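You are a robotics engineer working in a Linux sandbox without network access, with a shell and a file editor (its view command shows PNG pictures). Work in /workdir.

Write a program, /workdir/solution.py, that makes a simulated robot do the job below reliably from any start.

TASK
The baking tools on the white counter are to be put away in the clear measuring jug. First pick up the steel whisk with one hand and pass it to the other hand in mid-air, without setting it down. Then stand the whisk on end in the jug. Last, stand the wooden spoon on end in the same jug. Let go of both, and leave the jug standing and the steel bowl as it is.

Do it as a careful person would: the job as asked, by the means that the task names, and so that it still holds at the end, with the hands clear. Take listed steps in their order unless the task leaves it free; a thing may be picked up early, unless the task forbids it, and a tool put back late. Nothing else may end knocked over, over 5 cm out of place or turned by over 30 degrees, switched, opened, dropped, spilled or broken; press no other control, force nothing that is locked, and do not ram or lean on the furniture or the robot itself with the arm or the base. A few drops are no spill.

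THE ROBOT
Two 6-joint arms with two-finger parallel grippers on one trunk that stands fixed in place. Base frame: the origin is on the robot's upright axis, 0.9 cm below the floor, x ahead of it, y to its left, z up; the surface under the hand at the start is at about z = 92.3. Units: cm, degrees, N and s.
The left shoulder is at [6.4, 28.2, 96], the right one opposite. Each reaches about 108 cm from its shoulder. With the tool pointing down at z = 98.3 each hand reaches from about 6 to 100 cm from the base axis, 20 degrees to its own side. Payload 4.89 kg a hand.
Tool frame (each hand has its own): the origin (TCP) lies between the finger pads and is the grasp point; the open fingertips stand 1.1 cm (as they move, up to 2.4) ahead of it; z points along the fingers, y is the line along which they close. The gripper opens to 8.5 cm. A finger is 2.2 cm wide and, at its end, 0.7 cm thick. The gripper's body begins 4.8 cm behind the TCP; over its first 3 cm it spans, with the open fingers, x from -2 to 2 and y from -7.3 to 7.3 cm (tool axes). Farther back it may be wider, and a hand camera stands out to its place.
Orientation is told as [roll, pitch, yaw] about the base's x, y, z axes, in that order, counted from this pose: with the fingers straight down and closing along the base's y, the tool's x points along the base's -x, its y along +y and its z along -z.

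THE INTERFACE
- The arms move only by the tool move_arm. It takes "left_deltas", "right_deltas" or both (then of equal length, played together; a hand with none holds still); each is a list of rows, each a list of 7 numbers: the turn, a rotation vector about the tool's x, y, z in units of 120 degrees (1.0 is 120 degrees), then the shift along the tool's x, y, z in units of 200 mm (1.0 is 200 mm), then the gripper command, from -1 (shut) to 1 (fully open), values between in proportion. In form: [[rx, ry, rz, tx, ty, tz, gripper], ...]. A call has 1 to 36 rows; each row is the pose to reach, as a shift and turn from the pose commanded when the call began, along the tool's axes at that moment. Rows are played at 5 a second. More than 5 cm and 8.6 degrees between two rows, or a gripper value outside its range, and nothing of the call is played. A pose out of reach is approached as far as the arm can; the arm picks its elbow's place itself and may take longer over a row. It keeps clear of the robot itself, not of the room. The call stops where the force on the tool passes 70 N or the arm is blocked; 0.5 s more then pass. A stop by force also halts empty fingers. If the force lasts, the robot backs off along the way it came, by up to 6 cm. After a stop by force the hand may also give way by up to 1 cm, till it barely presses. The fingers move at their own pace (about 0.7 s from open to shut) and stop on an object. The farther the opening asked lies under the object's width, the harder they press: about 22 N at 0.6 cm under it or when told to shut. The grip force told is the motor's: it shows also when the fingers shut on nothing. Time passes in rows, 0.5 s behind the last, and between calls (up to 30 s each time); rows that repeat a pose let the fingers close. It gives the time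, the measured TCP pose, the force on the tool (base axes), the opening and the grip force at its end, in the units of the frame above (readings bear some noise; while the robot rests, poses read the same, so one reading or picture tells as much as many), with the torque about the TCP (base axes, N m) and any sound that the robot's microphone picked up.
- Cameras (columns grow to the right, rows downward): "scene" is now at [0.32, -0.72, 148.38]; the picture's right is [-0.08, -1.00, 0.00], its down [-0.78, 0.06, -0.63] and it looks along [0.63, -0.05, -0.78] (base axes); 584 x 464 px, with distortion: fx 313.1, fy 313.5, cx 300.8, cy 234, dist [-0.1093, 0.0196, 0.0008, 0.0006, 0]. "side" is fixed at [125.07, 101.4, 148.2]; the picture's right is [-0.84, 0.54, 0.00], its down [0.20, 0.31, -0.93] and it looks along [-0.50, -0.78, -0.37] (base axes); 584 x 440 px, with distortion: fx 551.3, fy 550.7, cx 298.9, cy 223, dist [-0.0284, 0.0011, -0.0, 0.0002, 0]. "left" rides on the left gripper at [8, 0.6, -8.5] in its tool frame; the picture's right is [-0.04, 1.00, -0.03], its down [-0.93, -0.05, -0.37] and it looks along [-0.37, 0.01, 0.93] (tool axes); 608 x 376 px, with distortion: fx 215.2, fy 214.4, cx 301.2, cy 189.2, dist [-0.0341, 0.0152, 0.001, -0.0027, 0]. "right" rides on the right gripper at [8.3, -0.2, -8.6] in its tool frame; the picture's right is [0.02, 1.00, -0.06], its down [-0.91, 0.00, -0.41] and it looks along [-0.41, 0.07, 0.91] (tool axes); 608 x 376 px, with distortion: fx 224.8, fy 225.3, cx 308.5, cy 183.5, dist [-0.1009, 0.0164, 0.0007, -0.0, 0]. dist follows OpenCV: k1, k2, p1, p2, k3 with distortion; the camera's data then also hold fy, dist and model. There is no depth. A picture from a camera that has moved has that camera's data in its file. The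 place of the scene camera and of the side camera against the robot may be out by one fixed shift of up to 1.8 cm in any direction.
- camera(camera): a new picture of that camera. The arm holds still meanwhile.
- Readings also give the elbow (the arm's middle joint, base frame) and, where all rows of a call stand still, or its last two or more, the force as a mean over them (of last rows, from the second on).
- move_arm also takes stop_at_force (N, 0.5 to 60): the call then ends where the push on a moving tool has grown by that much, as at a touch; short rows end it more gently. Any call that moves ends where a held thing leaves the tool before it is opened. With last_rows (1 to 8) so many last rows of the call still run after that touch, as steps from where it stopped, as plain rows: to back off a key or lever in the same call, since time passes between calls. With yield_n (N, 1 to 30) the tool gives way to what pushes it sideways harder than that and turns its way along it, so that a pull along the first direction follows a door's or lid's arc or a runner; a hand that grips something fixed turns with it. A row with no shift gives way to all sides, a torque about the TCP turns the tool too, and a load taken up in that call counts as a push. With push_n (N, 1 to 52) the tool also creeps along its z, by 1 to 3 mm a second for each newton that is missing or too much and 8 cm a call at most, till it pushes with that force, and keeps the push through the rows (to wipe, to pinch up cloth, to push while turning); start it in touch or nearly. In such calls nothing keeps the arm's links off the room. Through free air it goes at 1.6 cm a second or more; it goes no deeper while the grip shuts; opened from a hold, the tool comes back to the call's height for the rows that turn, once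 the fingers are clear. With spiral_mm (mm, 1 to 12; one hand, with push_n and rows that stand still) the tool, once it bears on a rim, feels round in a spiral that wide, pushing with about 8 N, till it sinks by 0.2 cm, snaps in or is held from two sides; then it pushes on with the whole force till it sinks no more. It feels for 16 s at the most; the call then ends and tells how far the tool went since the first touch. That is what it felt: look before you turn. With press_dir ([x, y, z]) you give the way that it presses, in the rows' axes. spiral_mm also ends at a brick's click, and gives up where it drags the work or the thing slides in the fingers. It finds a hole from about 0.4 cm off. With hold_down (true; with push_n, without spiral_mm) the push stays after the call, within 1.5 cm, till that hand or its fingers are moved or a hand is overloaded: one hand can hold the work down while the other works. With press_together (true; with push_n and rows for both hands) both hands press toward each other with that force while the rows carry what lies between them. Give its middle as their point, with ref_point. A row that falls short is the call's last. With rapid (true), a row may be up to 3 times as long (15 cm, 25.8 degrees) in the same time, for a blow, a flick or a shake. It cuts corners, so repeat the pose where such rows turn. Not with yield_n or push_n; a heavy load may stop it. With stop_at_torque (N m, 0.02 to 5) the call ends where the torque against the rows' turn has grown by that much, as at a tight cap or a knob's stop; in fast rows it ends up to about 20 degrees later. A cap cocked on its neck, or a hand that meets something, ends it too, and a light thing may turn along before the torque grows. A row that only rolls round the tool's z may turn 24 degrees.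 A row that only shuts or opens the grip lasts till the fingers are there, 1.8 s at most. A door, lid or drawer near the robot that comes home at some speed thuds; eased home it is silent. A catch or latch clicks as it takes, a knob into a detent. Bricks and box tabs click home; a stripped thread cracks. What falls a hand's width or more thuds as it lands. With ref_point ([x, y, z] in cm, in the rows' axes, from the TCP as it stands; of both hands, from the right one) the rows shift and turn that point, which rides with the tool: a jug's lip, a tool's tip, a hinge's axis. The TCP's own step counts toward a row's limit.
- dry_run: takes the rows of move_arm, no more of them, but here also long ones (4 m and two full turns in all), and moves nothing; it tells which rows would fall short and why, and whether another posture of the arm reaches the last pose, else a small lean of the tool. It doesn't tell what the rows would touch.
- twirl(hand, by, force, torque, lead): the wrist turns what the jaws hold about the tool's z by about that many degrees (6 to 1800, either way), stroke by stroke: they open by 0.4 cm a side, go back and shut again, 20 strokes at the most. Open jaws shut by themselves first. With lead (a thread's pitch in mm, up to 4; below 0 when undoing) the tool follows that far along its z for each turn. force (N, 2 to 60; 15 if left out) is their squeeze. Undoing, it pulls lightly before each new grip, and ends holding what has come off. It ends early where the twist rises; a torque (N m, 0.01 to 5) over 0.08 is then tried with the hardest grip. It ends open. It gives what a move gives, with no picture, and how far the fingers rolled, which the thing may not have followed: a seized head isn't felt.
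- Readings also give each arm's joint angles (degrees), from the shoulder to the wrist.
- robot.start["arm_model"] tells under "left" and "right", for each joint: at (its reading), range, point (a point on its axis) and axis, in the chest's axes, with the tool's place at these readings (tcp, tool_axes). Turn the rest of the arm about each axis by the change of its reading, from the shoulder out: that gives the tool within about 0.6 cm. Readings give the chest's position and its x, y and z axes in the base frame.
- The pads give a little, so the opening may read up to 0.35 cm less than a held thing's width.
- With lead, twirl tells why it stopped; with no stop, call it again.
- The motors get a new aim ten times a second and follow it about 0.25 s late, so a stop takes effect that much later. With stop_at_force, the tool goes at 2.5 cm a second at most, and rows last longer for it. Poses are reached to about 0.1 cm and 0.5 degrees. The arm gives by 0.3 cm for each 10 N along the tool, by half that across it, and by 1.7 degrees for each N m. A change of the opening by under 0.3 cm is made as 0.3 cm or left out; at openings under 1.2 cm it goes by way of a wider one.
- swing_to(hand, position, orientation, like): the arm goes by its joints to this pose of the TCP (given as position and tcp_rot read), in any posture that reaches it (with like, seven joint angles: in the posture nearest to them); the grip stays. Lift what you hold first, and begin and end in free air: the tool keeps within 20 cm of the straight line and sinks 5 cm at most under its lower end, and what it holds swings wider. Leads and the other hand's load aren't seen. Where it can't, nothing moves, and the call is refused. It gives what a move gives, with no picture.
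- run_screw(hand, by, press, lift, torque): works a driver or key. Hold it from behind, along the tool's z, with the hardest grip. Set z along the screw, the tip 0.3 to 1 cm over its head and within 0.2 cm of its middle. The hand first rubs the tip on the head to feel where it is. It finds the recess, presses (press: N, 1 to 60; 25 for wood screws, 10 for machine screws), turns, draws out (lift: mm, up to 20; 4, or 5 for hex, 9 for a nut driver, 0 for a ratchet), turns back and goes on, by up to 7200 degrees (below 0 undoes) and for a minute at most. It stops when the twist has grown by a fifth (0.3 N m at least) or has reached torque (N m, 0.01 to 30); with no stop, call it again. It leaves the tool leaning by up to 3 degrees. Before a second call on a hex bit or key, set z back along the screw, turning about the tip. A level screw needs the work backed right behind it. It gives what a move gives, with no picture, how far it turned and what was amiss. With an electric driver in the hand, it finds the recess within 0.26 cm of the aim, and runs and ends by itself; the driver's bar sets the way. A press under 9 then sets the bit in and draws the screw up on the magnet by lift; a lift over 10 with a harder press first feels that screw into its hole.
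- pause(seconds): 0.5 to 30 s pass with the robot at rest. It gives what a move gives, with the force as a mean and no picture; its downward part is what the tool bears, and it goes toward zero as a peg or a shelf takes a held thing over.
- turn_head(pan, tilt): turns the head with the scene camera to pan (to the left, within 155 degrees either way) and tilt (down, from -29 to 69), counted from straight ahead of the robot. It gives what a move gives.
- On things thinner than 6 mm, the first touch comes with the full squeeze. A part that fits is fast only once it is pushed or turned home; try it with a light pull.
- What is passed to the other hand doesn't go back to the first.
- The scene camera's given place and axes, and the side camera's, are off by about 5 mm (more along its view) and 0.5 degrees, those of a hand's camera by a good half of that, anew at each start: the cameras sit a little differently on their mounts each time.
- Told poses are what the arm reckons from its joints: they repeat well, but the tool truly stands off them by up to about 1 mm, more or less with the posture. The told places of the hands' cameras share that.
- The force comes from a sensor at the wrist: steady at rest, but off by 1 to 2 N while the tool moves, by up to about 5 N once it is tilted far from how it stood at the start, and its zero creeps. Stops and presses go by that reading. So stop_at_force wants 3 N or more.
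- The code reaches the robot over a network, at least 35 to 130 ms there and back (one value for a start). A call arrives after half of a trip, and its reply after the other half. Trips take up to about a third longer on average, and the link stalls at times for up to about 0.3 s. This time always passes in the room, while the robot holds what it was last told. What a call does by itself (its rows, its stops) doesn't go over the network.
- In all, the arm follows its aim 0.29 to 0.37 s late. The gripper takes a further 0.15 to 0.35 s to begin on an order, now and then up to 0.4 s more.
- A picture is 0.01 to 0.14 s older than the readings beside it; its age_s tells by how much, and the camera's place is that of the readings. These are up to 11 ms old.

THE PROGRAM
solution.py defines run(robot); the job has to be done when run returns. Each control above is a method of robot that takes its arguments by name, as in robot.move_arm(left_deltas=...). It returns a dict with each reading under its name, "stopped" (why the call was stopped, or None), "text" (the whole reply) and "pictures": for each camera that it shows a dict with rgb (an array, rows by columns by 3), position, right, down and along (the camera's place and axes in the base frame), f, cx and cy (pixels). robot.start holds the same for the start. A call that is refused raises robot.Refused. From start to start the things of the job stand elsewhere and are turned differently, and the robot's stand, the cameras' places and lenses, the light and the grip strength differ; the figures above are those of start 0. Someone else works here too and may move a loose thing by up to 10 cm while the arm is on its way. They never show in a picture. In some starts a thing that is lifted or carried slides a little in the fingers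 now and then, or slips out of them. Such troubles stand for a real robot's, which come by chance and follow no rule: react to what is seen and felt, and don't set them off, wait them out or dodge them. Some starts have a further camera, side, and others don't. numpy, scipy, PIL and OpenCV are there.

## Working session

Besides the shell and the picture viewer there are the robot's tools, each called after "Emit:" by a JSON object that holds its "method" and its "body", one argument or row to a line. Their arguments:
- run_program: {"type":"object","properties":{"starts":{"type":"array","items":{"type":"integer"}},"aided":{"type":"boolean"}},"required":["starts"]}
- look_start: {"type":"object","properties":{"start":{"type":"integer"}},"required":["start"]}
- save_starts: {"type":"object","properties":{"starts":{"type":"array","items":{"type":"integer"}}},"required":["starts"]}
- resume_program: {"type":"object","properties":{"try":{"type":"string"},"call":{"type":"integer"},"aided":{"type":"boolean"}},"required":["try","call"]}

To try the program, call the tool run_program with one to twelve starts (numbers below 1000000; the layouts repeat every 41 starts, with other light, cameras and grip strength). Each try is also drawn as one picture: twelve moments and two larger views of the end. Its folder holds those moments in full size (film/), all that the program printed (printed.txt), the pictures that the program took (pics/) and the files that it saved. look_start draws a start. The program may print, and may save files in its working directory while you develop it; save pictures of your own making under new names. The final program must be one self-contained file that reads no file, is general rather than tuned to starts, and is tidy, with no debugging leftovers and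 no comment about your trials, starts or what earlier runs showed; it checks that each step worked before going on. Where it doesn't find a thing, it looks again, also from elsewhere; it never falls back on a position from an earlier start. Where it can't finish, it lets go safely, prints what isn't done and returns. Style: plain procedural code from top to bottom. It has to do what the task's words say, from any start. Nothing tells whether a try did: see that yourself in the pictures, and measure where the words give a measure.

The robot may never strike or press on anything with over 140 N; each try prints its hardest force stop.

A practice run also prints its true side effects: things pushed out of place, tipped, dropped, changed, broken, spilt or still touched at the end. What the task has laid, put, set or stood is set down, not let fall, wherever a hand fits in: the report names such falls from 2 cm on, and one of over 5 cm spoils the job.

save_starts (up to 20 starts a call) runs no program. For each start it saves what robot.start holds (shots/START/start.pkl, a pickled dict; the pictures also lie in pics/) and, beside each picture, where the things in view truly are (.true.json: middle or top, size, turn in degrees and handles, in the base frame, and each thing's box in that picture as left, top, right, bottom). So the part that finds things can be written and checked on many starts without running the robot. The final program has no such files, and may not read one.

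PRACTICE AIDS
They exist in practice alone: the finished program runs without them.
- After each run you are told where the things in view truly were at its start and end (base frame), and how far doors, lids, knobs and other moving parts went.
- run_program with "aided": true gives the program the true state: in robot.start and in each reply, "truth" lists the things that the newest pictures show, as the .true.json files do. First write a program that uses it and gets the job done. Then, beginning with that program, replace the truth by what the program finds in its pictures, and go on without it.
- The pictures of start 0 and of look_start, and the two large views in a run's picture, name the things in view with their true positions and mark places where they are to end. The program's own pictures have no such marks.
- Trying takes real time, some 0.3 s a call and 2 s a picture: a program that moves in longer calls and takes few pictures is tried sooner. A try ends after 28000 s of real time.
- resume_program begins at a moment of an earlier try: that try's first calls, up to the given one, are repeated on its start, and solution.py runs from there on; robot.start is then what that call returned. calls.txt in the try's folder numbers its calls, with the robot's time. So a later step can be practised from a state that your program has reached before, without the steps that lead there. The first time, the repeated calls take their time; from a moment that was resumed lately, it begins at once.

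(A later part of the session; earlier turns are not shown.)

Emit:
{"method": "run_program", "body": {
  "starts": [236,142,215,243,244,245,246,247,248,249],
  "aided": true
}}

```text
start 236: the program ran to its end; ended at 452 s after 220 calls; force stops 0; side effects: none; picture: runs/019_start236/film.png
truly, at the start (base frame, cm): whisk middle [68.6, -6.8, 93.5], turned -92.0 degrees; jug top [98.5, 13.7, 91.2], turned 162.0 degrees; wooden spoon middle [82.3, -24.6, 91.6], turned 25.0 degrees
truly, at the end (base frame, cm): whisk middle [98.8, 16.6, 104.0], turned -104.0 degrees; jug top [98.6, 13.7, 91.2], turned 164.0 degrees; wooden spoon middle [98.7, 9.2, 104.5], turned -126.0 degrees
truly, parts that move: top peninsula drawer slides from 0 (shut) to 380 (open) mm: 0 at the start, 0 to 0 on the way, 0 at the end; middle peninsula drawer slides from 0 (shut) to 380 (open) mm: 0 at the start, 0 to 0 on the way, 0 at the end; dishwasher start button slides from 0 (shut) to 2 (open) mm: -0 at the start, -0 to -0 on the way, -0 at the end
c61 the jug is not where it was
c67 the jug is not to be seen
c73 the jug is not to be seen
c107 the jug is not where it was
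c121 the whisk did not come down on the jug's floor
c156 the spoon slipped out of the fingers

start 142: the program ran to its end; ended at 235 s after 118 calls; force stops 0; side effects: none; picture: runs/019_start142/film.png
truly, at the start (base frame, cm): whisk middle [47.0, -15.5, 93.7], turned -170.0 degrees; jug top [92.6, 12.2, 91.5], turned -176.0 degrees; wooden spoon middle [87.9, -21.0, 91.9], turned -179.0 degrees; measuring jug middle [91.1, 12.1, 98.3], turned -176.0 degrees
truly, at the end (base frame, cm): whisk middle [88.6, 12.0, 103.4], turned 5.0 degrees; jug top [92.6, 12.2, 91.5], turned -176.0 degrees; wooden spoon middle [89.5, 8.6, 104.9], turned -174.0 degrees
truly, parts that move: top peninsula drawer slides from 0 (shut) to 380 (open) mm: 0 at the start, 0 to 0 on the way, 0 at the end

start 215: the program ran to its end; ended at 320 s after 149 calls; force stops 0; side effects: none; picture: runs/019_start215/film.png
truly, at the start (base frame, cm): whisk middle [50.1, -12.8, 93.9], turned -137.0 degrees; jug top [86.2, 6.4, 91.7], turned 36.0 degrees; wooden spoon middle [72.4, -20.4, 92.0], turned 31.0 degrees; tomato ketchup bottle flip lid middle [75.3, -43.6, 111.3], turned to -0.0 degrees (shut 0.0, open 150.0); tomato ketchup bottle middle [75.3, -43.6, 101.0], turned 176.0 degrees
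truly, at the end (base frame, cm): whisk middle [86.2, 9.4, 104.3], turned -90.0 degrees; jug top [86.2, 6.4, 91.7], turned 36.0 degrees; wooden spoon middle [81.5, 4.0, 104.4], turned -119.0 degrees; tomato ketchup bottle flip lid middle [75.3, -43.6, 111.3], turned to -0.0 degrees (shut 0.0, open 150.0); tomato ketchup bottle middle [75.3, -43.6, 101.0], turned 176.0 degrees
truly, parts that move: tomato ketchup bottle flip lid turns from 0 (shut) to 150 (open) degrees: -0 at the start, -0 to -0 on the way, -0 at the end; top peninsula drawer slides from 0 (shut) to 380 (open) mm: 0 at the start, 0 to 0 on the way, 0 at the end
c79 the fingers did not come down on the counter
c99 the spoon slipped out of the fingers

start 243: the program ran to its end; ended at 241 s after 115 calls; force stops 0; side effects: none; picture: runs/019_start243/film.png
truly, at the start (base frame, cm): whisk middle [70.0, 11.5, 94.6], turned -145.0 degrees; jug top [95.9, 20.4, 92.3], turned -51.0 degrees; wooden spoon middle [80.0, -10.2, 92.7], turned -118.0 degrees; paper towel roll middle [91.1, -26.0, 105.9], turned 127.0 degrees
truly, at the end (base frame, cm): whisk middle [92.5, 22.5, 104.5], turned -52.0 degrees; jug top [95.5, 20.0, 92.3], turned -52.0 degrees; wooden spoon middle [94.8, 24.1, 105.6], turned 135.0 degrees
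truly, parts that move: top peninsula drawer slides from 0 (shut) to 380 (open) mm: 0 at the start, 0 to 0 on the way, 0 at the end; dishwasher start button slides from 0 (shut) to 2 (open) mm: -0 at the start, -0 to -0 on the way, -0 at the end; middle peninsula drawer slides from 0 (shut) to 380 (open) mm: 29.7 at the start, 29.7 to 29.7 on the way, 29.7 at the end

start 244: the program ran to its end; ended at 252 s after 119 calls; force stops 0; side effects: none; picture: runs/019_start244/film.png
truly, at the start (base frame, cm): whisk middle [75.8, 0.4, 94.7], turned -106.0 degrees; jug top [91.4, 24.0, 92.4], turned -28.0 degrees; wooden spoon middle [86.1, -25.9, 92.8], turned -132.0 degrees; candy-striped tree ornament middle [60.6, -32.5, 101.6], turned -32.0 degrees; power strip plug middle [50.9, -9.9, 77.6], turned -45.0 degrees
truly, at the end (base frame, cm): whisk middle [86.8, 25.0, 104.1], turned -27.0 degrees; jug top [91.3, 23.7, 92.4], turned -27.0 degrees; wooden spoon middle [88.0, 27.2, 105.7], turned -20.0 degrees; candy-striped tree ornament middle [60.6, -32.5, 101.6], turned -32.0 degrees
truly, parts that move: top peninsula drawer slides from 0 (shut) to 380 (open) mm: 43.2 at the start, 43.2 to 43.2 on the way, 43.2 at the end; middle peninsula drawer slides from 0 (shut) to 380 (open) mm: 0 at the start, 0 to 0 on the way, 0 at the end

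start 245: the program ran to its end; ended at 242 s after 115 calls; force stops 0; side effects: none; picture: runs/019_start245/film.png
truly, at the start (base frame, cm): whisk middle [56.3, -11.6, 93.8], turned 25.0 degrees; jug top [85.4, 7.6, 91.5], turned 6.0 degrees; wooden spoon middle [61.2, -28.2, 91.9], turned -162.0 degrees; lid middle [77.2, -13.3, 100.7], turned 36.0 degrees; spice jar middle [77.2, -13.3, 96.2], turned 36.0 degrees; measuring jug middle [86.8, 7.7, 98.4], turned 6.0 degrees
truly, at the end (base frame, cm): whisk middle [81.4, 6.9, 103.7], turned 23.0 degrees; jug top [85.4, 7.7, 91.5], turned 8.0 degrees; wooden spoon middle [89.7, 8.7, 104.7], turned 47.0 degrees
truly, parts that move: top peninsula drawer slides from 0 (shut) to 380 (open) mm: 0 at the start, 0 to 0 on the way, 0 at the end

start 246: the program ran to its end; ended at 231 s after 106 calls; force stops 0; side effects: none; picture: runs/019_start246/film.png
truly, at the start (base frame, cm): whisk middle [55.2, -13.7, 95.0], turned 83.0 degrees; jug top [90.2, 23.9, 92.7], turned -9.0 degrees; wooden spoon middle [75.8, 12.3, 93.1], turned 137.0 degrees; tomato ketchup bottle flip lid middle [68.3, -14.5, 112.4], turned to -0.0 degrees (shut 0.0, open 150.0); tomato ketchup bottle middle [68.3, -14.5, 102.1], turned -33.0 degrees
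truly, at the end (base frame, cm): whisk middle [85.8, 24.3, 104.6], turned 7.0 degrees; jug top [90.2, 23.9, 92.7], turned -9.0 degrees; wooden spoon middle [93.7, 21.4, 105.7], turned -8.0 degrees; tomato ketchup bottle flip lid middle [68.3, -14.5, 112.4], turned to -0.0 degrees (shut 0.0, open 150.0); tomato ketchup bottle middle [68.3, -14.5, 102.1], turned -33.0 degrees
truly, parts that move: tomato ketchup bottle flip lid turns from 0 (shut) to 150 (open) degrees: -0 at the start, -0 to -0 on the way, -0 at the end; top peninsula drawer slides from 0 (shut) to 380 (open) mm: 0 at the start, 0 to 0 on the way, 0 at the end; middle peninsula drawer slides from 0 (shut) to 380 (open) mm: 0 at the start, 0 to 0 on the way, 0 at the end

start 247: the program ran to its end; ended at 249 s after 119 calls; force stops 0; side effects: none; picture: runs/019_start247/film.png
truly, at the start (base frame, cm): whisk middle [55.7, -11.1, 95.0], turned 43.0 degrees; jug top [103.5, 7.8, 92.7], turned 130.0 degrees; wooden spoon middle [77.7, -20.2, 93.1], turned 19.0 degrees; snowflake ornament middle [80.9, 4.6, 99.9], turned 104.0 degrees
truly, at the end (base frame, cm): whisk middle [99.5, 8.0, 105.1], turned -21.0 degrees; jug top [102.8, 7.1, 92.7], turned 126.0 degrees; wooden spoon middle [100.0, 10.8, 106.2], turned -22.0 degrees
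truly, parts that move: top peninsula drawer slides from 0 (shut) to 380 (open) mm: 0 at the start, 0 to 0 on the way, 0 at the end; dishwasher start button slides from 0 (shut) to 2 (open) mm: -0 at the start, -0 to -0 on the way, -0 at the end

start 248: the program ran to its end; ended at 264 s after 126 calls; force stops 0; side effects: none; picture: runs/019_start248/film.png
truly, at the start (base frame, cm): whisk middle [81.4, -1.1, 94.2], turned 31.0 degrees; jug top [96.3, 18.6, 91.9], turned 49.0 degrees; wooden spoon middle [103.0, -6.5, 92.3], turned 91.0 degrees; candy-striped tree ornament middle [70.7, 12.9, 100.3], turned 169.0 degrees
truly, at the end (base frame, cm): whisk middle [92.3, 17.5, 103.8], turned 17.0 degrees; jug top [96.3, 18.6, 91.9], turned 48.0 degrees; wooden spoon middle [92.9, 14.2, 104.9], turned -163.0 degrees
truly, parts that move: top peninsula drawer slides from 0 (shut) to 380 (open) mm: 0 at the start, 0 to 0 on the way, 0 at the end
c39 the whisk is not where it was

start 249: the program ran to its end; ended at 228 s after 114 calls; force stops 0; side effects: none; picture: runs/019_start249/film.png
truly, at the start (base frame, cm): whisk middle [64.4, 5.2, 95.1], turned -169.0 degrees; jug top [98.0, 28.1, 92.8], turned 141.0 degrees; wooden spoon middle [87.4, -1.3, 93.2], turned -109.0 degrees; dish soap middle [76.1, 27.1, 103.6], turned 139.0 degrees
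truly, at the end (base frame, cm): whisk middle [96.3, 30.8, 105.4], turned -60.0 degrees; jug top [98.0, 28.2, 92.8], turned 141.0 degrees; wooden spoon middle [98.0, 32.9, 106.3], turned -57.0 degrees; dish soap middle [76.1, 27.1, 103.6], turned 139.0 degrees
truly, parts that move: top peninsula drawer slides from 0 (shut) to 380 (open) mm: 0 at the start, 0 to 0 on the way, 0 at the end
```

```bash
cd /workdir; ls; ls runs | tail -15; wc -l src/*.py; cat runs/019_start236/printed.txt | head -60
```

```text
data
dev
pics
runs
shots
solution.py
src
start0
018_start238
018_start239
018_start240
018_start241
018_start242
019_start142
019_start215
019_start236
019_start243
019_start244
019_start245
019_start246
019_start247
019_start248
019_start249
  123 src/a_kin.py
   43 src/b_body.py
   63 src/c_view.py
   79 src/d_map.py
  281 src/e_find.py
  202 src/f_room.py
  202 src/g_look.py
  220 src/h_plan.py
  220 src/i_act.py
   34 src/j_run.py
 1467 total
c61 the jug is not where it was
c67 the jug is not to be seen
c73 the jug is not to be seen
c107 the jug is not where it was
c121 the whisk did not come down on the jug's floor
c156 the spoon slipped out of the fingers
```

```bash
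cd /workdir; cat src/g_look.py; cat dev/build.sh
```

```text
# ---------------------------------------------------------------- looking

def line_of_sight(reading, hand):
    """A hand camera's place in the tool frame, aimed at the middle of what the fingers leave free."""
    picture, to_tool = reading["pictures"][hand], np.linalg.inv(tool_pose(reading, hand))
    along = to_tool[:3, :3] @ picture["along"]
    top = np.arctan2(-along[0], along[2]) - np.arctan2(picture["cy"], picture["f"])
    middle = (top + np.radians(34)) / 2
    return pose_from((to_tool @ [*picture["position"], 1])[:3], [-np.sin(middle), 0, np.cos(middle)], X)


def look(job, hand):
    return make_view(hand, job.robot.camera(camera=hand)["pictures"][hand], job.reading)


def look_from(job, hand, targets, distance, directions, keep_off=TRUNK):
    """Brings a free hand's camera to see some points, from near the best of some directions, and looks."""
    others = np.concatenate([surroundings(job, hand), keep_off])
    screens = surroundings(job, hand, but=[thing.name for thing in THINGS])
    middle = np.mean(targets, 0)

    def poses(values):
        slope = np.radians(values[:, 1:2])
        away = np.cos(slope) * heading(values[:, 0]) + np.sin(slope) * UP
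        eye = pose_from(middle + values[:, 2:3] * away, -away, foot(hand) - middle - 60 * UP) @ turn(UP, values[:, 3])
        return eye, eye @ np.linalg.inv(job.sight[hand])

    def hidden(eye, target):
        ray = target + col(np.linspace(0.25, 0.85, 8)) * (place(eye) - target)[:, None]
        return ramp(gaps_around(job, np.pad(ray, ((0, 0), (0, 0), (0, 1))), screens, 8), 4, -1).max(-1)

    def cost(values):
        eye, T = poses(values)
        askew = 1 + (axis(eye, 2) @ unit(directions).T).min(-1)
        return (strain(job, hand, T, OPEN, others) + 1.5 * sum(hidden(eye, target) for target in targets) + 4 * askew
                + ((values[:, 2] - distance) / 18) ** 2 + (values[:, 3] / 150) ** 2)

    values, least = search(job, cost, [(-200, 200), (10, 89), (distance - 5, distance + 45), (-90, 90)], 1200)
    if least < RULED_OUT:
        job.opening[hand] = OPEN
        travel(job, hand, poses(values[None])[1][0])
    return look(job, hand)


def lookout(job, hand, ahead, step):
    """A pose high over the counter; the steps from 0 to 7 look ever farther out."""
    eye, target = carry(turn(UP, ahead), np.array([[36 + 4.6 * step, SIDE[hand] * 19 + 3 * (-1) ** step, 42],
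                                                   [45 + 7.5 * step, SIDE[hand] * 12 - 3, -4]]) + ARM_FOOT[2] * UP)
    eyes = eye + col(sorted(range(-50, 51), key=abs)) * unit((foot(hand) - eye) * [1, 1, 0])
    poses = pose_from(eyes, target - eyes, -heading(ahead)) @ np.linalg.inv(job.sight[hand])
    bend = joints_for(hand, poses)[:, 2]
    return poses[np.argmax((bend > 25) & (np.linalg.norm((eyes - foot(hand))[:, :2], axis=-1) > 27))]


def note(job, thing, T):
    """Notes where a thing rests; what stands in the jug goes along with it."""
    if thing is JUG:
        for name in job.done:
            job.poses[name] = shift(place(T) - place(job.poses["jug"])) @ job.poses[name]
    job.poses[thing.name] = T


def chart(job, views):
    """Finds the counter's height and extent, the things of the job, and what else stands there. A thing that is
    not clearly seen stays lost, and its likeliest place is noted for a closer look."""
    clouds = stereo_clouds(views)
    job.level = counter_level(views, clouds)
    job.top = counter_top(views, job.level)
    job.inland = ndimage.distance_transform_edt(job.top) - ndimage.distance_transform_edt(~job.top)
    heights, squares = height_map(clouds, job.level), plan_view(job.level, 1.0)
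    tops = np.concatenate([squares + col(heights) * UP, col(0 * heights)], -1)
    near = job.top & (np.minimum(*(np.linalg.norm(squares - foot(hand), axis=-1) for hand in SIDE)) < 116)
    for thing in THINGS:
        if thing.name not in job.done:
            T, score = find(views[6::3] + views[-2:-1] if thing is JUG else views, thing, job.level, near)
            if score > thing.least_score:
                note(job, thing, T)
                job.lost.discard(thing.name)
            elif T is not None and thing.name in job.lost and not at_jug(job, thing):
                note(job, thing, T)
        if thing.name not in job.lost:
            gaps = gaps_between(tops, moved_balls(job.poses[thing.name], thing.balls))
            heights[gaps < (1.5 if thing is JUG else np.where(heights < 7, 4, 2))] = 0
    patches, _ = ndimage.label(heights, np.ones((3, 3)))
    heights[(patches == 0) | (np.bincount(patches.ravel())[patches] < 7)] = -1
    job.room = ndimage.distance_transform_edt(np.arange(MAP_SIZE[2]) > col(heights))


def survey(job):
    """Looks all over the counter; if it has done so before, from other places."""
    ahead, views = job.ahead + (0 if job.top is None else job.random.uniform(-12, 12)), []
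    for step in range(8):
        for hand in SIDE:
            travel(job, hand, lookout(job, hand, ahead, step))
            views.append(look(job, hand))
    chart(job, views)


def looks_down_on(views, thing, T):
    """Tells whether a view shows the thing steeply enough to tell how far away it is."""
    return any(unit(view.eye - place(T))[2] > 0.62 for view in best_views(views, thing, T, len(views)))


def confirm(job, thing, views):
    """Tells whether the views show a resting thing about where it was last seen, and corrects its pose."""
    (T, score), *rivals = fits_along(views, thing, job.poses[thing.name], job.level)
    bar = max([thing.least_score] + [s - 0.02 for rival, s in rivals if np.linalg.norm(place(rival - T)) > 2.5])
    if score < bar or np.linalg.norm(place(T - job.poses[thing.name])) > 2.5:
        job.lost.add(thing.name)
        return False
    if thing is not JUG or looks_down_on(views, thing, T):
        note(job, thing, T)
    return True


def seek(job, thing):
    """Looks for a lost thing from several sides round its last place, and then all over the counter."""
    if thing.name in job.poses:
        spot = place(job.poses[thing.name]) * [1, 1, 0] + job.level * UP
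        hand = min((hand for hand in SIDE if hand != job.holder), key=lambda hand: np.linalg.norm(foot(hand) - spot))
        near = job.top & (np.linalg.norm(plan_view(job.level, 1.0) - spot, axis=-1) < (16 if thing is JUG else 35))
        views = []
        for aside, margin in ((-35, None), (35, 0.08), (0, 0)):
            direction = heading(bearing(foot(hand) - spot) + aside) + 1.5 * UP
            views.append(look_from(job, hand, [spot + 3 * UP], 43, [direction]))
            if margin is not None:
                T, score = find(views, thing, job.level, near)
                if score > thing.least_score + margin:
                    note(job, thing, T)
                    job.lost.discard(thing.name)
                    return
    if job.holder is None:
        survey(job)
    require(thing.name not in job.lost, "the %s is not to be seen" % thing.name)


def fit_anywhere(job, views, thing, pose_of, bounds, spread, tries, last):
    """Like fit, but from anywhere within bounds; where in doubt, near the last known pose."""
    def cost(values):
        T = pose_of(values)
        return 0.07 * ramp(np.linalg.norm(place(T - last), axis=-1), 1.5, 5) - match(views, thing, T)

    return fit(views, thing, pose_of, search(job, cost, bounds, tries)[0], spread)


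def check_hold(job, views):
    """Corrects the held utensil's pose for any sliding between the pads."""
    thing, tool = job.utensil, tool_pose(job.reading, job.holder)
    along = axis(job.hold, 0)

    def pose_of(values):
        slid = turn(Y, values[..., 2]) @ shift(values[..., :1] * along + values[..., 1:2] * np.cross(along, Y))
        return tool @ slid @ job.hold @ turn(X, values[..., 3] * (thing is SPOON))

    def likelihood(found):
        values, score = found
        return score - 0.07 * ramp(np.linalg.norm(values[:3] / spread[:3]), 1, 7)

    if not best_views(views, thing, held_pose(job), 1):
        return
    bounds, spread = [(-5, 5), (-1.5, 1.5), (-35, 35), (-20, 20)], [0.6, 0.4, 3, 6]
    fits = [fit(views, thing, pose_of, np.zeros(4), spread),
            fit_anywhere(job, views, thing, pose_of, bounds, spread, 2000, held_pose(job))]
    values, _ = max(fits, key=likelihood)
    slides = np.linspace(-13, 13, 11) - dot(place(job.hold), along)
    fits += [fit(views, thing, pose_of, [slide, *values[1:]], spread) for slide in slides if 2 < abs(slide) < 13]
    values, score = max(fits, key=likelihood)
    if score > thing.least_score:
        job.hold = np.linalg.inv(tool) @ pose_of(values)


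def seen_in_jug(job, thing, views):
    """Tells whether the views show the utensil standing in the jug, and notes how it stands."""
    best, last = thing.least_in_jug, job.poses[thing.name]
    for end in thing.end_grips:
        def pose_of(values):
            return pose_in_jug(job, thing, end, values)

        room = JUG.floor_radius + 0.8 - lowest_ball(thing, end)[3]
        bounds = [(-200, 200), (2 * thing.foot_back - 1, room), (-room, room), (-100, 100), (4, 5.5)]
        values, score = fit_anywhere(job, views, thing, pose_of, bounds, [4, 0.4, 0.4, 15, 0.3], 5000, last)
        if score > best:
            best, job.poses[thing.name] = score, pose_of(values)
    return best > thing.least_in_jug


def check_jug(job):
    """Looks, with both hands and from several sides, which of the utensils let go at the jug stand in it."""
    for steepness in (1.5, 0.8, 3.0):
        unseen = [thing for thing in UTENSILS if thing.name in job.lost and at_jug(job, thing)]
        if job.holder or not unseen:
            return
        spot, across = place(job.poses["jug"]), unit(np.cross(axis(job.poses[unseen[0].name], 0), UP))
        hands = sorted(SIDE, key=lambda hand: np.linalg.norm(job.reading[hand + "_position"] - spot))
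        targets, directions = spot + col([5, 19]) * UP, steepness * UP + [across, -across]
        views = [look_from(job, hand, targets, 36, directions) for hand in hands]
        if not confirm(job, JUG, views):
            seek(job, JUG)
        job.done |= {thing.name for thing in unseen if seen_in_jug(job, thing, views)}
        job.lost -= job.done
#!/bin/bash
# build.sh [dev|final] [extra]
cd /workdir; cat src/*.py > solution.py
if [ "$1" != final ]; then cat dev/z_dev.py >> solution.py; [ -n "$2" ] && echo -e "$2" >> solution.py; fi
python3 -c "import ast;ast.parse(open('solution.py').read())" && wc -l solution.py
```

```bash
cd /workdir; cat src/i_act.py src/j_run.py
```

```text
# ---------------------------------------------------------------- the steps of the job

def park(job, hand):
    q = np.array([-15 - 0.6 * SIDE[hand] * job.ahead, -8, 72, 64, 90, 0])
    if np.abs(q - joint_angles(job.reading, hand)).max() > 3:
        travel(job, hand, arm_at(hand, q)[0])


def rise(job):
    for hand in SIDE:
        T = tool_pose(job.reading, hand)
        glide(job, hand, raised(hand, T, max(ARM_FOOT[2] + 33 - place(T)[2], 1)), 4.0)


def stand_clear(job):
    for hand in SIDE:
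        park(job, hand)


def back_off(job, hand, step=2.0):
    """Draws a hand straight back along its fingers, to where it has most room."""
    poses = tool_pose(job.reading, hand) @ shift(-col(np.arange(10)) * UP)
    glide(job, hand, poses[strain(job, hand, poses, job.opening[hand], surroundings(job, hand)).argmin()], step)


def grip_lying(job, hand, picking):
    """Comes down on the lying utensil with an eye on it, feels for the counter beside it and grips it."""
    thing, wide = job.utensil, job.utensil.thick + 3
    moved = "the %s is not where it was" % thing.name
    park(job, OTHER[hand])
    job.opening[hand] = OPEN
    travel(job, hand, raised(hand, picking_pose(job, thing, picking), 12))
    job.lost.add(thing.name)
    require(confirm(job, thing, [look(job, hand)]), moved)
    job.opening[hand] = wide
    glide(job, hand, with_fingertips_at(picking_pose(job, thing, picking), wide, job.level + 6))
    require(confirm(job, thing, [look(job, hand)]), moved)
    grip = picking_pose(job, thing, picking)
    if not glide(job, hand, with_fingertips_at(grip, wide, job.level + 0.7), stop_at_force=5):
        glide(job, hand, with_fingertips_at(grip, wide, job.level - 2), 0.15, stop_at_force=4)
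    surface = fingertip_height(tool_pose(job.reading, hand), wide)
    require(-1.8 < surface - job.level < 0.7 * thing.thick, "the fingers did not come down on the counter")
    glide(job, hand, with_fingertips_at(grip, wide, surface + 0.35))
    set_grip(job, hand, thing.thick + 0.6)
    glide(job, hand, with_fingertips_at(grip, thing.thick, surface + 0.08))
    set_grip(job, hand, 0)
    require(abs(job.reading[hand + "_grip_width"] - thing.thick + 0.1) < 0.45, "the fingers missed the %s" % thing.name)
    job.level, T = surface, job.poses[thing.name]
    views = best_views([look(job, hand)], thing, T, 1)
    require(not views or confirm(job, thing, views), moved)
    job.lost.discard(thing.name)
    take_hold(job, hand, T)


def lift(job):
    """Lifts the gripped utensil off the counter; slantwise where that keeps it clear of things and in reach."""
    thing, hand = job.utensil, job.holder
    grip, others = tool_pose(job.reading, hand), surroundings(job, hand)

    def lifted(values, t):
        return shift(t * (values[..., :1] * X + values[..., 1:] * Y + 8 * UP)) @ grip

    def cost(values):
        return np.linalg.norm(values, axis=-1) / 2 + sum(
            strain(job, hand, T, thing.thick, others, moved_balls(T @ job.hold, thing.balls), len(thing.balls) + 4)
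            for T in (lifted(values, t) for t in (0.25, 0.5, 0.75, 1)))

    glide(job, hand, lifted(search(job, cost, [(-10, 10), (-10, 10)], 250)[0], 1))


def slide_nearer(job):
    """Slides the utensil to where the other hand can pick it up; it does not leave the counter."""
    job.lost.add(job.utensil.name)
    hand, picking, moved = plan_slide(job, job.utensil)
    grip_lying(job, hand, picking)
    grip = tool_pose(job.reading, hand)
    play(job, hand, paced(lambda t: moved(t) @ grip, 1.0), stop_at_force=8)
    let_go(job)


def pass_over(job):
    """Passes the held utensil to the other hand, in the air."""
    thing, giver, taker = job.utensil, job.holder, OTHER[job.holder]
    if job.rounds_since_grip:
        across = axis(tool_pose(job.reading, giver), 1)
        check_hold(job, [look_from(job, taker, [place(held_pose(job))], 38, UP + [across, -across]), look(job, giver)])
    giving, taking = plan_meeting(job)
    park(job, taker)
    travel(job, giver, giving)
    job.opening[taker] = thing.thick + 4
    for _ in range(3):
        ready = held_pose(job) @ taking @ shift(-9 * UP)
        travel(job, taker, ready)
        check_hold(job, [look(job, hand) for hand in SIDE])
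        goal = held_pose(job) @ taking
        if np.linalg.norm(place(goal @ shift(-9 * UP)) - place(ready)) < 4:
            break
    require(hands_crowding(thing, np.linalg.inv(job.hold), taking, 0) < RULED_OUT,
            "there is no room for the other hand on the %s" % thing.name)
    glide(job, taker, goal @ shift(-6 * UP))
    require(not glide(job, taker, goal, stop_at_force=6), "the other hand met something on its way")
    set_grip(job, taker, 0)
    require(has_grip(job, taker), "the other hand missed the %s" % thing.name)
    take_hold(job, taker, held_pose(job))
    set_grip(job, giver, thing.thick + 2.5)
    back_off(job, giver)
    if thing is WHISK:
        job.taker = taker


def aim_at_jug(job):
    """Brings the held utensil over the jug and looks at both. Gives the values for pose_in_jug and way_out."""
    thing, hand, end = job.utensil, job.holder, job.plan.end

    def cost(values):
        return standing_cost(job, hand, thing, end, job.hold, values)

    def over_jug(values):
        T = pose_in_jug(job, thing, end, values)
        return shift(way_out(T, end, values[5])) @ T @ np.linalg.inv(job.hold)

    for _ in range(3):
        park(job, OTHER[hand])
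        values, least = search(job, cost, STANDING_BOUNDS, 6000)
        require(least < RULED_OUT, "there is no way into the jug")
        travel(job, hand, over_jug(values))
        later = pose_in_jug(job, thing, end, values) @ np.linalg.inv(job.hold) @ shift(-col([0, 9]) * UP)
        lane = np.nan_to_num(arm_balls(hand, joints_for(hand, later), OPEN).reshape(-1, 4))
        targets = [place(job.poses["jug"]) + 5 * UP, place(held_pose(job)) - 3 * UP]
        across = unit(axis(later[0], 1) * [1, 1, 0])
        views = [look_from(job, OTHER[hand], targets, 38, UP + [across, -across], lane), look(job, hand)]
        check_hold(job, views)
        require(confirm(job, JUG, views), "the jug is not where it was")
        if "whisk" in job.done and looks_down_on(views, JUG, job.poses["jug"]):
            seen_in_jug(job, WHISK, views)
        off = np.linalg.norm(place(over_jug(values)) - job.reading[hand + "_position"])
        if off < 4 and cost(values[None])[0] < least + 4:
            glide(job, hand, over_jug(values))
            return values
    raise RuntimeError("the %s does not come to rest over the jug" % thing.name)


def stand_in_jug(job):
    """Lowers the held utensil to the jug's floor, leans it to the rim and lets go."""
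    thing, hand, end = job.utensil, job.holder, job.plan.end
    values = aim_at_jug(job)
    top, T = tool_pose(job.reading, hand), pose_in_jug(job, thing, end, values)
    bottom = T @ np.linalg.inv(job.hold)
    touched = (glide(job, hand, shift(0.1 * (place(top) - place(bottom))) @ bottom, stop_at_force=3.5)
               or glide(job, hand, shift(-3 * UP) @ bottom, 0.22, stop_at_force=3))
    short = job.reading[hand + "_position"][2] - place(bottom)[2]
    if not (touched and short < 2.5 and confirm(job, JUG, [look(job, OTHER[hand])])):
        glide(job, hand, top)
        raise RuntimeError("the %s did not come down on the jug's floor" % thing.name)
    values[4] = JUG.rim_radius - 1.1
    leaning = shift((short + 0.1) * UP) @ pose_in_jug(job, thing, end, values) @ np.linalg.inv(job.hold)
    if not np.isnan(joints_for(hand, leaning)).any():
        glide(job, hand, leaning, 0.5, stop_at_force=4)
    let_go(job)


def let_go(job):
    thing, hand = job.utensil, job.holder
    leave_hold(job)
    set_grip(job, hand, job.reading[hand + "_grip_width"] + 0.8)
    set_grip(job, hand, thing.thick + 3)
    back_off(job, hand, 1.0)


def free_hands(job):
    """Opens any hand that holds nothing, and draws it back from whatever is close to it."""
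    for hand in SIDE:
        if hand != job.holder:
            if job.opening[hand] == 0:
                set_grip(job, hand, min(job.reading[hand + "_grip_width"] + 3, OPEN))
            balls = moved_balls(tool_pose(job.reading, hand), hand_balls(job.opening[hand]))
            if gaps_around(job, balls, surroundings(job, hand)).min() < 2:
                back_off(job, hand)


def lay_down(job):
    """Lays the held utensil on a free part of the counter."""
    thing, hand = job.utensil, job.holder
    park(job, OTHER[hand])
    others = surroundings(job, hand)

    def tool_at(values, height):
        return resting(thing, values, job.level + height) @ turn(X, values[..., 3]) @ np.linalg.inv(job.hold)

    def cost(values):
        load = moved_balls(tool_at(values, 6) @ job.hold, thing.balls)
        return (strain(job, hand, tool_at(values, 6), thing.thick, others, load) + 3 * exposure(job, load)
                + strain(job, hand, tool_at(values, 1), thing.thick + 3, others, low=4))

    values, least = search(job, cost, [(25, 105), (-60, 90), (-200, 200), (-200, 200)], 4000)
    require(least < RULED_OUT, "there is no room to lay the %s down" % thing.name)
    travel(job, hand, tool_at(values, 6))
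    require(glide(job, hand, tool_at(values, -2), 0.4, stop_at_force=4), "the counter was not felt")
    let_go(job)


def put_away(job):
    """Takes the next utensil from where it now is, lying or held, into the jug."""
    if "jug" in job.lost:
        seek(job, JUG)
    if job.holder is None:
        job.utensil = SPOON if "whisk" in job.done else WHISK
        if job.utensil.name in job.lost:
            stand_clear(job)
            seek(job, job.utensil)
        job.plan = plan_for(job, job.utensil)
        if job.plan.cost >= RULED_OUT:
            return slide_nearer(job)
        grip_lying(job, job.plan.hand, job.plan.picking)
        lift(job)
    if job.plan.passing and job.holder == job.plan.hand:
        pass_over(job)
    stand_in_jug(job)


def attempt(job, step):
    try:
        step(job)
    except (RuntimeError, job.robot.Refused) as trouble:
        print("Trouble:", trouble)


def run(robot):
    start = robot.start
    job = SimpleNamespace(
        robot=robot, reading=start, random=np.random.default_rng(0), opening={hand: OPEN for hand in SIDE},
        sight={hand: line_of_sight(start, hand) for hand in SIDE},
        ahead=(bearing(np.add(start["left_position"], start["right_position"])) + start["head pan, tilt"][0]) / 2,
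        level=ARM_FOOT[2], room=np.full(MAP_SIZE, 50.0), top=None, inland=None,
        poses={}, lost={thing.name for thing in THINGS}, done=set(),
        utensil=None, plan=None, holder=None, hold=None, taker=None, rounds_since_grip=0)
    attempt(job, rise)
    for _ in range(24):
        attempt(job, lay_down if job.holder and job.rounds_since_grip >= 3 else put_away)
        attempt(job, free_hands)
        attempt(job, check_jug)
        job.rounds_since_grip += 1
        if len(job.done) == len(UTENSILS) or job.rounds_since_grip >= 7:
            break
    if job.holder:
        attempt(job, lay_down)
    attempt(job, stand_clear)
    for thing in UTENSILS:
        if thing.name in job.done:
            print("Done: the %s stands in the jug." % thing.name)
        else:
            print("Not done: the %s does not stand in the jug." % thing.name)
```

```bash
cd /workdir; cut -c1-220 runs/019_start236/trace.txt | grep -v "^ *$" | grep -n -i -E "jug|floor|slip" | head -70
```

```text
3:[3 c2 cpu0] SEEK jug
6: find jug 5 0.53 jug at [98.7 14.2 90.4] err [0.2 0.5 -0.4]
8:[31 c34 cpu15] seek jug at [98.7 14.2 90.4] err [0.2 0.5 -0.4]
44: search aim_at_jug [-199.8 1.2 -0. -100.5 3.6 0.2] 0.66
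45:[98 c58 cpu19] l aim_at_jug/travel 18 [90.3 17.4 131.6] F [-2.3 -1.4 -1.9] w 2.03 4.48 
56:[102 c61 cpu20] confirm False 0.27 jug at [98.7 14.2 90.4] err [0.1 -0.3 -2.6]
57:[102 c61 cpu20] ## Trouble: the jug is not where it was
58:[102 c61 cpu20] SEEK jug
63: find jug 2 0.27 jug at [115.4 21.8 90.8] err [16.8 7.3 -2.2]
66: find jug 3 0.29 jug at [115.2 21.8 90.8] err [16.6 7.3 -2.2]
67:[110 c67 cpu21] ## Trouble: the jug is not to be seen
68:[110 c67 cpu21] SEEK jug
73: find jug 2 0.26 jug at [112.7 21.5 90.8] err [14.1 7. -2.2]
76: find jug 3 0.24 jug at [112.8 21.4 90.8] err [14.2 6.9 -2.2]
77:[116 c73 cpu22] ## Trouble: the jug is not to be seen
86:[140 c80 cpu23] SEEK jug
91: find jug 2 0.70 jug at [98.5 13.9 90.8] err [-0.1 0.2 -0.]
92:[146 c84 cpu23] seek jug at [98.5 13.9 90.8] err [-0.1 0.2 -0.]
115: search aim_at_jug [83.3 1.2 0.2 -118.6 3.6 0.2] 1.03
116:[186 c103 cpu27] l aim_at_jug/travel 13 [88.9 -8.5 114.7] F [-2.1 -0.6 -2.] w 2.03 8.48 
117:[189 c104 cpu27] l aim_at_jug/travel 13 [98.3 22.1 131.] F [-2. -2.3 -2.2] w 2.03 8.48 
130:[194 c107 cpu28] confirm False 0.37 jug at [98.5 13.9 90.8] err [-0.1 0.2 -0.]
131:[194 c107 cpu28] ## Trouble: the jug is not where it was
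132:[194 c107 cpu28] SEEK jug
137: find jug 2 0.61 jug at [98.5 14. 90.8] err [-0.1 0.3 -0.]
138:[201 c111 cpu29] seek jug at [98.5 14. 90.8] err [-0.1 0.3 -0.]
140: search aim_at_jug [84.7 1.2 -0.1 -116.1 3.7 0.2] 0.54
141:[207 c113 cpu29] l aim_at_jug/travel 3 [98.4 22.8 131.7] F [-2.1 -2.9 -2.] w 2.03 8.48 
153:[212 c116 cpu30] confirm True 0.47 jug at [98.5 13.6 90.8] err [-0.1 -0.1 -0.]
154:[214 c117 cpu30] l aim_at_jug/glide 3 [98.7 22.3 131.1] F [-2.1 -2.8 -2.1] w 2.03 8.48 
155:[221 c118 cpu30] l stand_in_jug/glide 10 [98.5 21. 115.9] F [-2.2 -3.2 -1.8] w 2.03 8.48 
156:[224 c119 cpu30] l stand_in_jug/glide 24 [98.5 20.9 113.4] F [-2.4 -3. -1.3] w 2.03 8.48 row 15 : 
157:[224 c120 cpu30] confirm False 0.37 jug at [98.5 13.6 90.8] err [-0.1 -0.1 -0.]
158:[228 c121 cpu30] l stand_in_jug/glide 12 [98.7 22.3 131.1] F [-2.3 -2.7 -2.3] w 2.03 8.48 
159:[228 c121 cpu30] ## Trouble: the whisk did not come down on the jug's floor
160:[228 c121 cpu30] SEEK jug
165: find jug 2 0.52 jug at [98.5 13.9 90.8] err [-0.1 0.2 -0.]
166:[234 c125 cpu30] seek jug at [98.5 13.9 90.8] err [-0.1 0.2 -0.]
168: search aim_at_jug [86.2 1.2 0.1 -111.8 3.6 0.2] 0.53
169:[240 c127 cpu31] l aim_at_jug/travel 3 [98.7 22.5 131.3] F [-2.2 -2.9 -2.2] w 2.03 8.48 
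182:[245 c130 cpu32] confirm True 0.49 jug at [98.6 13.7 90.8] err [-0. -0. -0.]
183:[247 c131 cpu32] l aim_at_jug/glide 3 [98.3 22.1 131.2] F [-2.3 -2.6 -2.3] w 2.03 8.48 
184:[254 c132 cpu32] l stand_in_jug/glide 10 [98.3 20.9 115.9] F [-2.4 -2.5 -2.2] w 2.03 8.48 
185:[258 c133 cpu32] l stand_in_jug/glide 24 [98.3 20.8 113.5] F [-2.5 -3.1 -0.7] w 2.03 8.48 row 15 : 
186:[258 c134 cpu32] confirm True 0.47 jug at [98.5 13.7 90.8] err [-0.1 -0. -0.]
187:[260 c135 cpu32] l stand_in_jug/glide 7 [98.3 22.3 112.9] F [-1.9 -4. -0.5] w 2.03 8.48 
195:[274 c142 cpu32] confirm True 0.67 jug at [98.8 14.1 90.8] err [0.2 0.4 -0.]
197:[274 c142 cpu33] in_jug True whisk at [98.5 17.2 103.8] dir [-0.1 -0.5 -0.8] errH [-0. 0.2 0.3] errC [-0.2 0.5 0.6]
215:[305 c156 cpu37] ## Trouble: the spoon slipped out of the fingers
238:[346 c174 cpu43] ## Trouble: the spoon slipped out of the fingers
284: search aim_at_jug [-82.5 0. 3.3 -29.5 3.8 0.3] 2.15
285:[412 c203 cpu50] l aim_at_jug/travel 18 [95.9 5.5 132.6] F [-2.3 -1.5 -2.2] w 1.2 3.71 
296:[416 c206 cpu50] confirm True 0.59 jug at [98.6 14.1 90.8] err [0. 0.4 -0.]
298:[416 c206 cpu51] in_jug True whisk at [98.5 17.6 104.4] dir [-0. -0.4 -0.9] errH [-0.8 0.1 -0.9] errC [-0.9 0.9 -0.1]
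299:[419 c207 cpu51] l aim_at_jug/glide 7 [96.5 6.1 130.] F [-2.5 -0.7 -1.8] w 1.2 8.51 
300:[426 c208 cpu51] l stand_in_jug/glide 10 [97.6 7.5 114.8] F [-2.7 -0.7 -1.7] w 1.2 8.51 
301:[429 c209 cpu51] l stand_in_jug/glide 24 [97.6 7.6 113.1] F [-2. -1. -0.3] w 1.2 8.51 row 11 : 
302:[429 c210 cpu51] confirm True 0.59 jug at [98.5 14.2 90.8] err [-0.1 0.5 -0.]
303:[431 c211 cpu51] l stand_in_jug/glide 7 [97.9 6.6 112.8] F [-2.7 -0.2 -1.4] w 1.2 8.51 
311:[444 c218 cpu51] confirm True 0.58 jug at [98.8 14.2 90.8] err [0.2 0.5 -0.]
313:[444 c218 cpu52] in_jug True whisk at [98.4 17.1 103.8] dir [-0.1 -0.5 -0.8] errH [-0. -0. 0.4] errC [-0.1 -0.4 0.5]
316:[444 c218 cpu52] in_jug True spoon at [98.8 9.5 104.4] dir [-0.3 -0.4 0.9] errH [-0.2 0.1 -0.2] errC [-0.2 0.2 -0.1]
319:[452 c220 cpu52] ## Done: the whisk stands in the jug.
320:[452 c220 cpu52] ## Done: the spoon stands in the jug.
```

```bash
cd /workdir; cat dev/pics.py; sed -n 1,12p runs/019_start236/trace.txt | cut -c1-200; sed -n 44,92p runs/019_start236/trace.txt | cut -c1-200; ls runs/019_start236/pics | grep png | tr '\n' ' '
```

```text
import sys;sys.path.insert(0,'/workdir/dev')
from load import *
TH={'whisk':WHISK,'spoon':SPOON,'jug':JUG}
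def dlog(d): return pickle.load(open('/workdir/runs/%s/dev.pkl'%d,'rb'))
def annotate(e,dots=True):
    v=make_view(e['cam'],e['pic'],e['reading']);im=show(v);j=e['job']
    if dots:
        for n,T in j['poses'].items(): draw(im,v,TH[n],T,(0,200,0))
        if j['holder']: draw(im,v,TH[j['utensil']],tool_pose(e['reading'],j['holder'])@j['hold'],(0,0,255))
    return im[20:-20,20:-20]
if __name__=='__main__':
    L=dlog(sys.argv[1]);sc=float(sys.argv[2]);N=[int(x) for x in sys.argv[3:]]
    L=[e for e in L if (e['n'] in N if N else 'survey' not in e['who'])]
    cv2.imwrite('/tmp/a.png',mont([annotate(e) for e in L],min(len(L),int(2.5/sc)),['%d %s %s'%(e['n'],e['cam'][0],'/'.join(e['who'])) for e in L],sc))
[2 c1 cpu0] l rise/glide 6 [54.2 14.2 129.] F [0.3 0.1 -0.3] w 8.51 8.51 
[3 c2 cpu0] r rise/glide 4 [48.6 -27.8 129.] F [0.8 0.3 -0.3] w 8.51 8.51 
[3 c2 cpu0] SEEK jug
 find whisk 16 0.38 whisk at [68.4 -6.2 92.4] dir [-0. -1. 0.1] errH [-0.6 -0.4 -0.3] errC [-0.7 -0.2 -1.]
 find spoon 16 0.85 spoon at [82.6 -24.1 91.1] dir [0.9 0.4 0.] errH [0.4 0.3 -0.4] errC [0.5 0.4 -0.5]
 find jug 5 0.53 jug at [98.7 14.2 90.4] err [0.2 0.5 -0.4]
[31 c34 cpu15] survey level 90.45
[31 c34 cpu15] seek jug at [98.7 14.2 90.4] err [0.2 0.5 -0.4]
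[31 c34 cpu16] plan whisk right end 1 pass True [-3.4 -4.7 -0.6 0.4] cost 1.5
[49 c35 cpu16] l park/travel 14 [46.8 34.1 131.1] F [-0.3 0. -0.2] w 8.51 8.51 
[53 c36 cpu16] r grip_lying/travel 18 [68.3 -2.8 105.2] F [0.5 -0.2 -0.5] w 8.51 8.51 
[53 c37 cpu16] confirm True 0.70 0.67 0.68 0.53 0.29 whisk at [68.4 -6.5 92.4] dir [-0. -1. 0.1] errH [-0.3 -0.2 -0.3] errC [-0.4 -0.2 -1.1]
 search aim_at_jug [-199.8 1.2 -0. -100.5 3.6 0.2] 0.66
[98 c58 cpu19] l aim_at_jug/travel 18 [90.3 17.4 131.6] F [-2.3 -1.4 -1.9] w 2.03 4.48 
 search look_from [-118.2 31.8 39.4 -23.4] 0.55
[102 c59 cpu19] r look_from/travel 18 [86.8 -4.5 127.8] F [1.3 0.4 0.4] w 2.03 8.48 
[102 c61 cpu19] hold before whisk at [94.2 16. 121.3] dir [0.4 -0.1 -0.9] errH [-1. -0. -0.1] errC [-1.1 -0.2 -0.9]
 fit whisk [-0.5 0.1 2.1 -0.1] 0.45
 fit whisk [-0.4 0.3 2.6 11.] 0.47
 fit whisk [-10.3 0. 7.6 19.4] 0.15
 fit whisk [-8.1 0.3 9.4 11.] 0.15
 fit whisk [-4.5 0.4 4.8 10.9] 0.29
 fit whisk [-2.8 0.3 2.1 14.7] 0.39
[102 c61 cpu20] hold after None whisk at [93.9 16. 121.5] dir [0.3 -0.1 -0.9] errH [-1.3 0.1 -0.1] errC [-1.4 -0.5 -0.9]
[102 c61 cpu20] confirm False 0.27 jug at [98.7 14.2 90.4] err [0.1 -0.3 -2.6]
[102 c61 cpu20] ## Trouble: the jug is not where it was
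[102 c61 cpu20] SEEK jug
 search look_from [-153.2 45. 44.1 12.4] 0.52
[106 c62 cpu20] r look_from/travel 9 [81.5 4.3 122.5] F [1.2 -0.3 1.1] w 2.03 8.48 
 search look_from [-131.6 43. 43.8 0.2] 0.30
[108 c64 cpu20] r look_from/travel 5 [86.5 -2.6 121.3] F [0.3 0.4 0.5] w 2.03 8.48 
 find jug 2 0.27 jug at [115.4 21.8 90.8] err [16.8 7.3 -2.2]
 search look_from [-143.7 45.4 43.7 -1.1] 0.16
[110 c66 cpu20] r look_from/travel 4 [83.5 2.3 122.3] F [1.8 0.4 0.5] w 2.03 8.48 
 find jug 3 0.29 jug at [115.2 21.8 90.8] err [16.6 7.3 -2.2]
[110 c67 cpu21] ## Trouble: the jug is not to be seen
[110 c67 cpu21] SEEK jug
 search look_from [-151.7 45. 44.5 6.7] 0.42
[112 c68 cpu21] r look_from/travel 4 [81.3 4. 122.8] F [1.7 -0.2 1.] w 2.03 8.48 
 search look_from [-131.9 42.8 43.3 -0.1] 0.29
[114 c70 cpu21] r look_from/travel 5 [86.5 -2.3 120.9] F [1.6 0.5 0.1] w 2.03 8.48 
 find jug 2 0.26 jug at [112.7 21.5 90.8] err [14.1 7. -2.2]
 search look_from [-141.7 45.1 44.1 -2.5] 0.16
[116 c72 cpu22] r look_from/travel 4 [83.6 1.4 122.6] F [1.4 0. 0.] w 2.03 8.48 
 find jug 3 0.24 jug at [112.8 21.4 90.8] err [14.2 6.9 -2.2]
[116 c73 cpu22] ## Trouble: the jug is not to be seen
[121 c74 cpu22] r park/travel 19 [47.4 -44.1 131.2] F [0.6 0.4 0.4] w 2.03 8.48 
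 search lay_down [78.4 -25.4 -95.3 -85.5] 3.47
[125 c75 cpu23] l lay_down/travel 15 [84.7 -10.8 110.9] F [0.1 1.3 -1.1] w 2.03 8.48 
[129 c76 cpu23] l lay_down/travel 15 [79.4 -14.7 98.2] F [1.4 2.1 -1.2] w 2.03 8.48 
[132 c77 cpu23] l lay_down/glide 23 [79.4 -14.7 93.2] F [2. 1.6 0.5] w 2.03 8.48 row 16 : 
[134 c78 cpu23] l let_go/set_grip 5 [79.4 -14.7 93.2] F [1.9 1.7 0.] w 2.8 8.48 
[137 c79 cpu23] l let_go/set_grip 5 [79.4 -14.7 93.2] F [1.6 1.9 -0.2] w 4.99 8.48 
[140 c80 cpu23] l back_off/glide 12 [79.5 -7.5 98.6] F [1.4 1.9 -0.7] w 4.99 8.48 
[140 c80 cpu23] SEEK jug
 search look_from [140.5 50.5 42.4 -23.8] 0.38
[144 c81 cpu23] l look_from/travel 17 [88.6 28.7 122.2] F [-0.9 1. -0.5] w 8.51 8.48 
 search look_from [-174.5 51.1 42.9 -7.5] 0.19
[146 c83 cpu23] l look_from/travel 8 [83.4 11.5 123.9] F [-1.6 -0.5 -0.5] w 8.51 8.48 
 find jug 2 0.70 jug at [98.5 13.9 90.8] err [-0.1 0.2 -0.]
[146 c84 cpu23] seek jug at [98.5 13.9 90.8] err [-0.1 0.2 -0.]
000_left.png 000_right.png 000_scene.png 000_side.png 005_left.png 007_right.png 009_left.png 012_right.png 014_left.png 016_right.png 019_left.png 021_right.png 023_left.png 026_right.png 028_left.png 030_right.png 033_left.png 035_right.png 037_left.png 040_right.png 044_right.png 047_right.png 056_right.png 061_left.png 062_right.png 075_right.png 076_left.png 078_right.png 080_right.png 083_right.png 085_right.png 088_right.png 090_right.png 102_left.png 105_left.png 109_right.png 111_right.png 115_left.png 117_left.png 125_left.png 131_right.png 132_left.png 135_right.png 137_right.png 142_right.png 143_left.png 148_right.png 151_right.png 153_right.png 158_right.png 159_left.png 164_right.png 171_left.png 173_right.png 177_right.png 179_right.png 186_right.png 193_right.png 195_right.png 198_right.png 200_right.png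 207_right.png 213_right.png 215_right.png 218_right.png 220_right.png 227_right.png 232_left.png 233_right.png 243_right.png 244_left.png 248_right.png 255_left.png 257_right.png 
```

```bash
cd /workdir; OMP_NUM_THREADS=1 python3 dev/pics.py 019_start236 0.83 60 61 63 65 67 82 106 120 134
```

```text
(no output)
```

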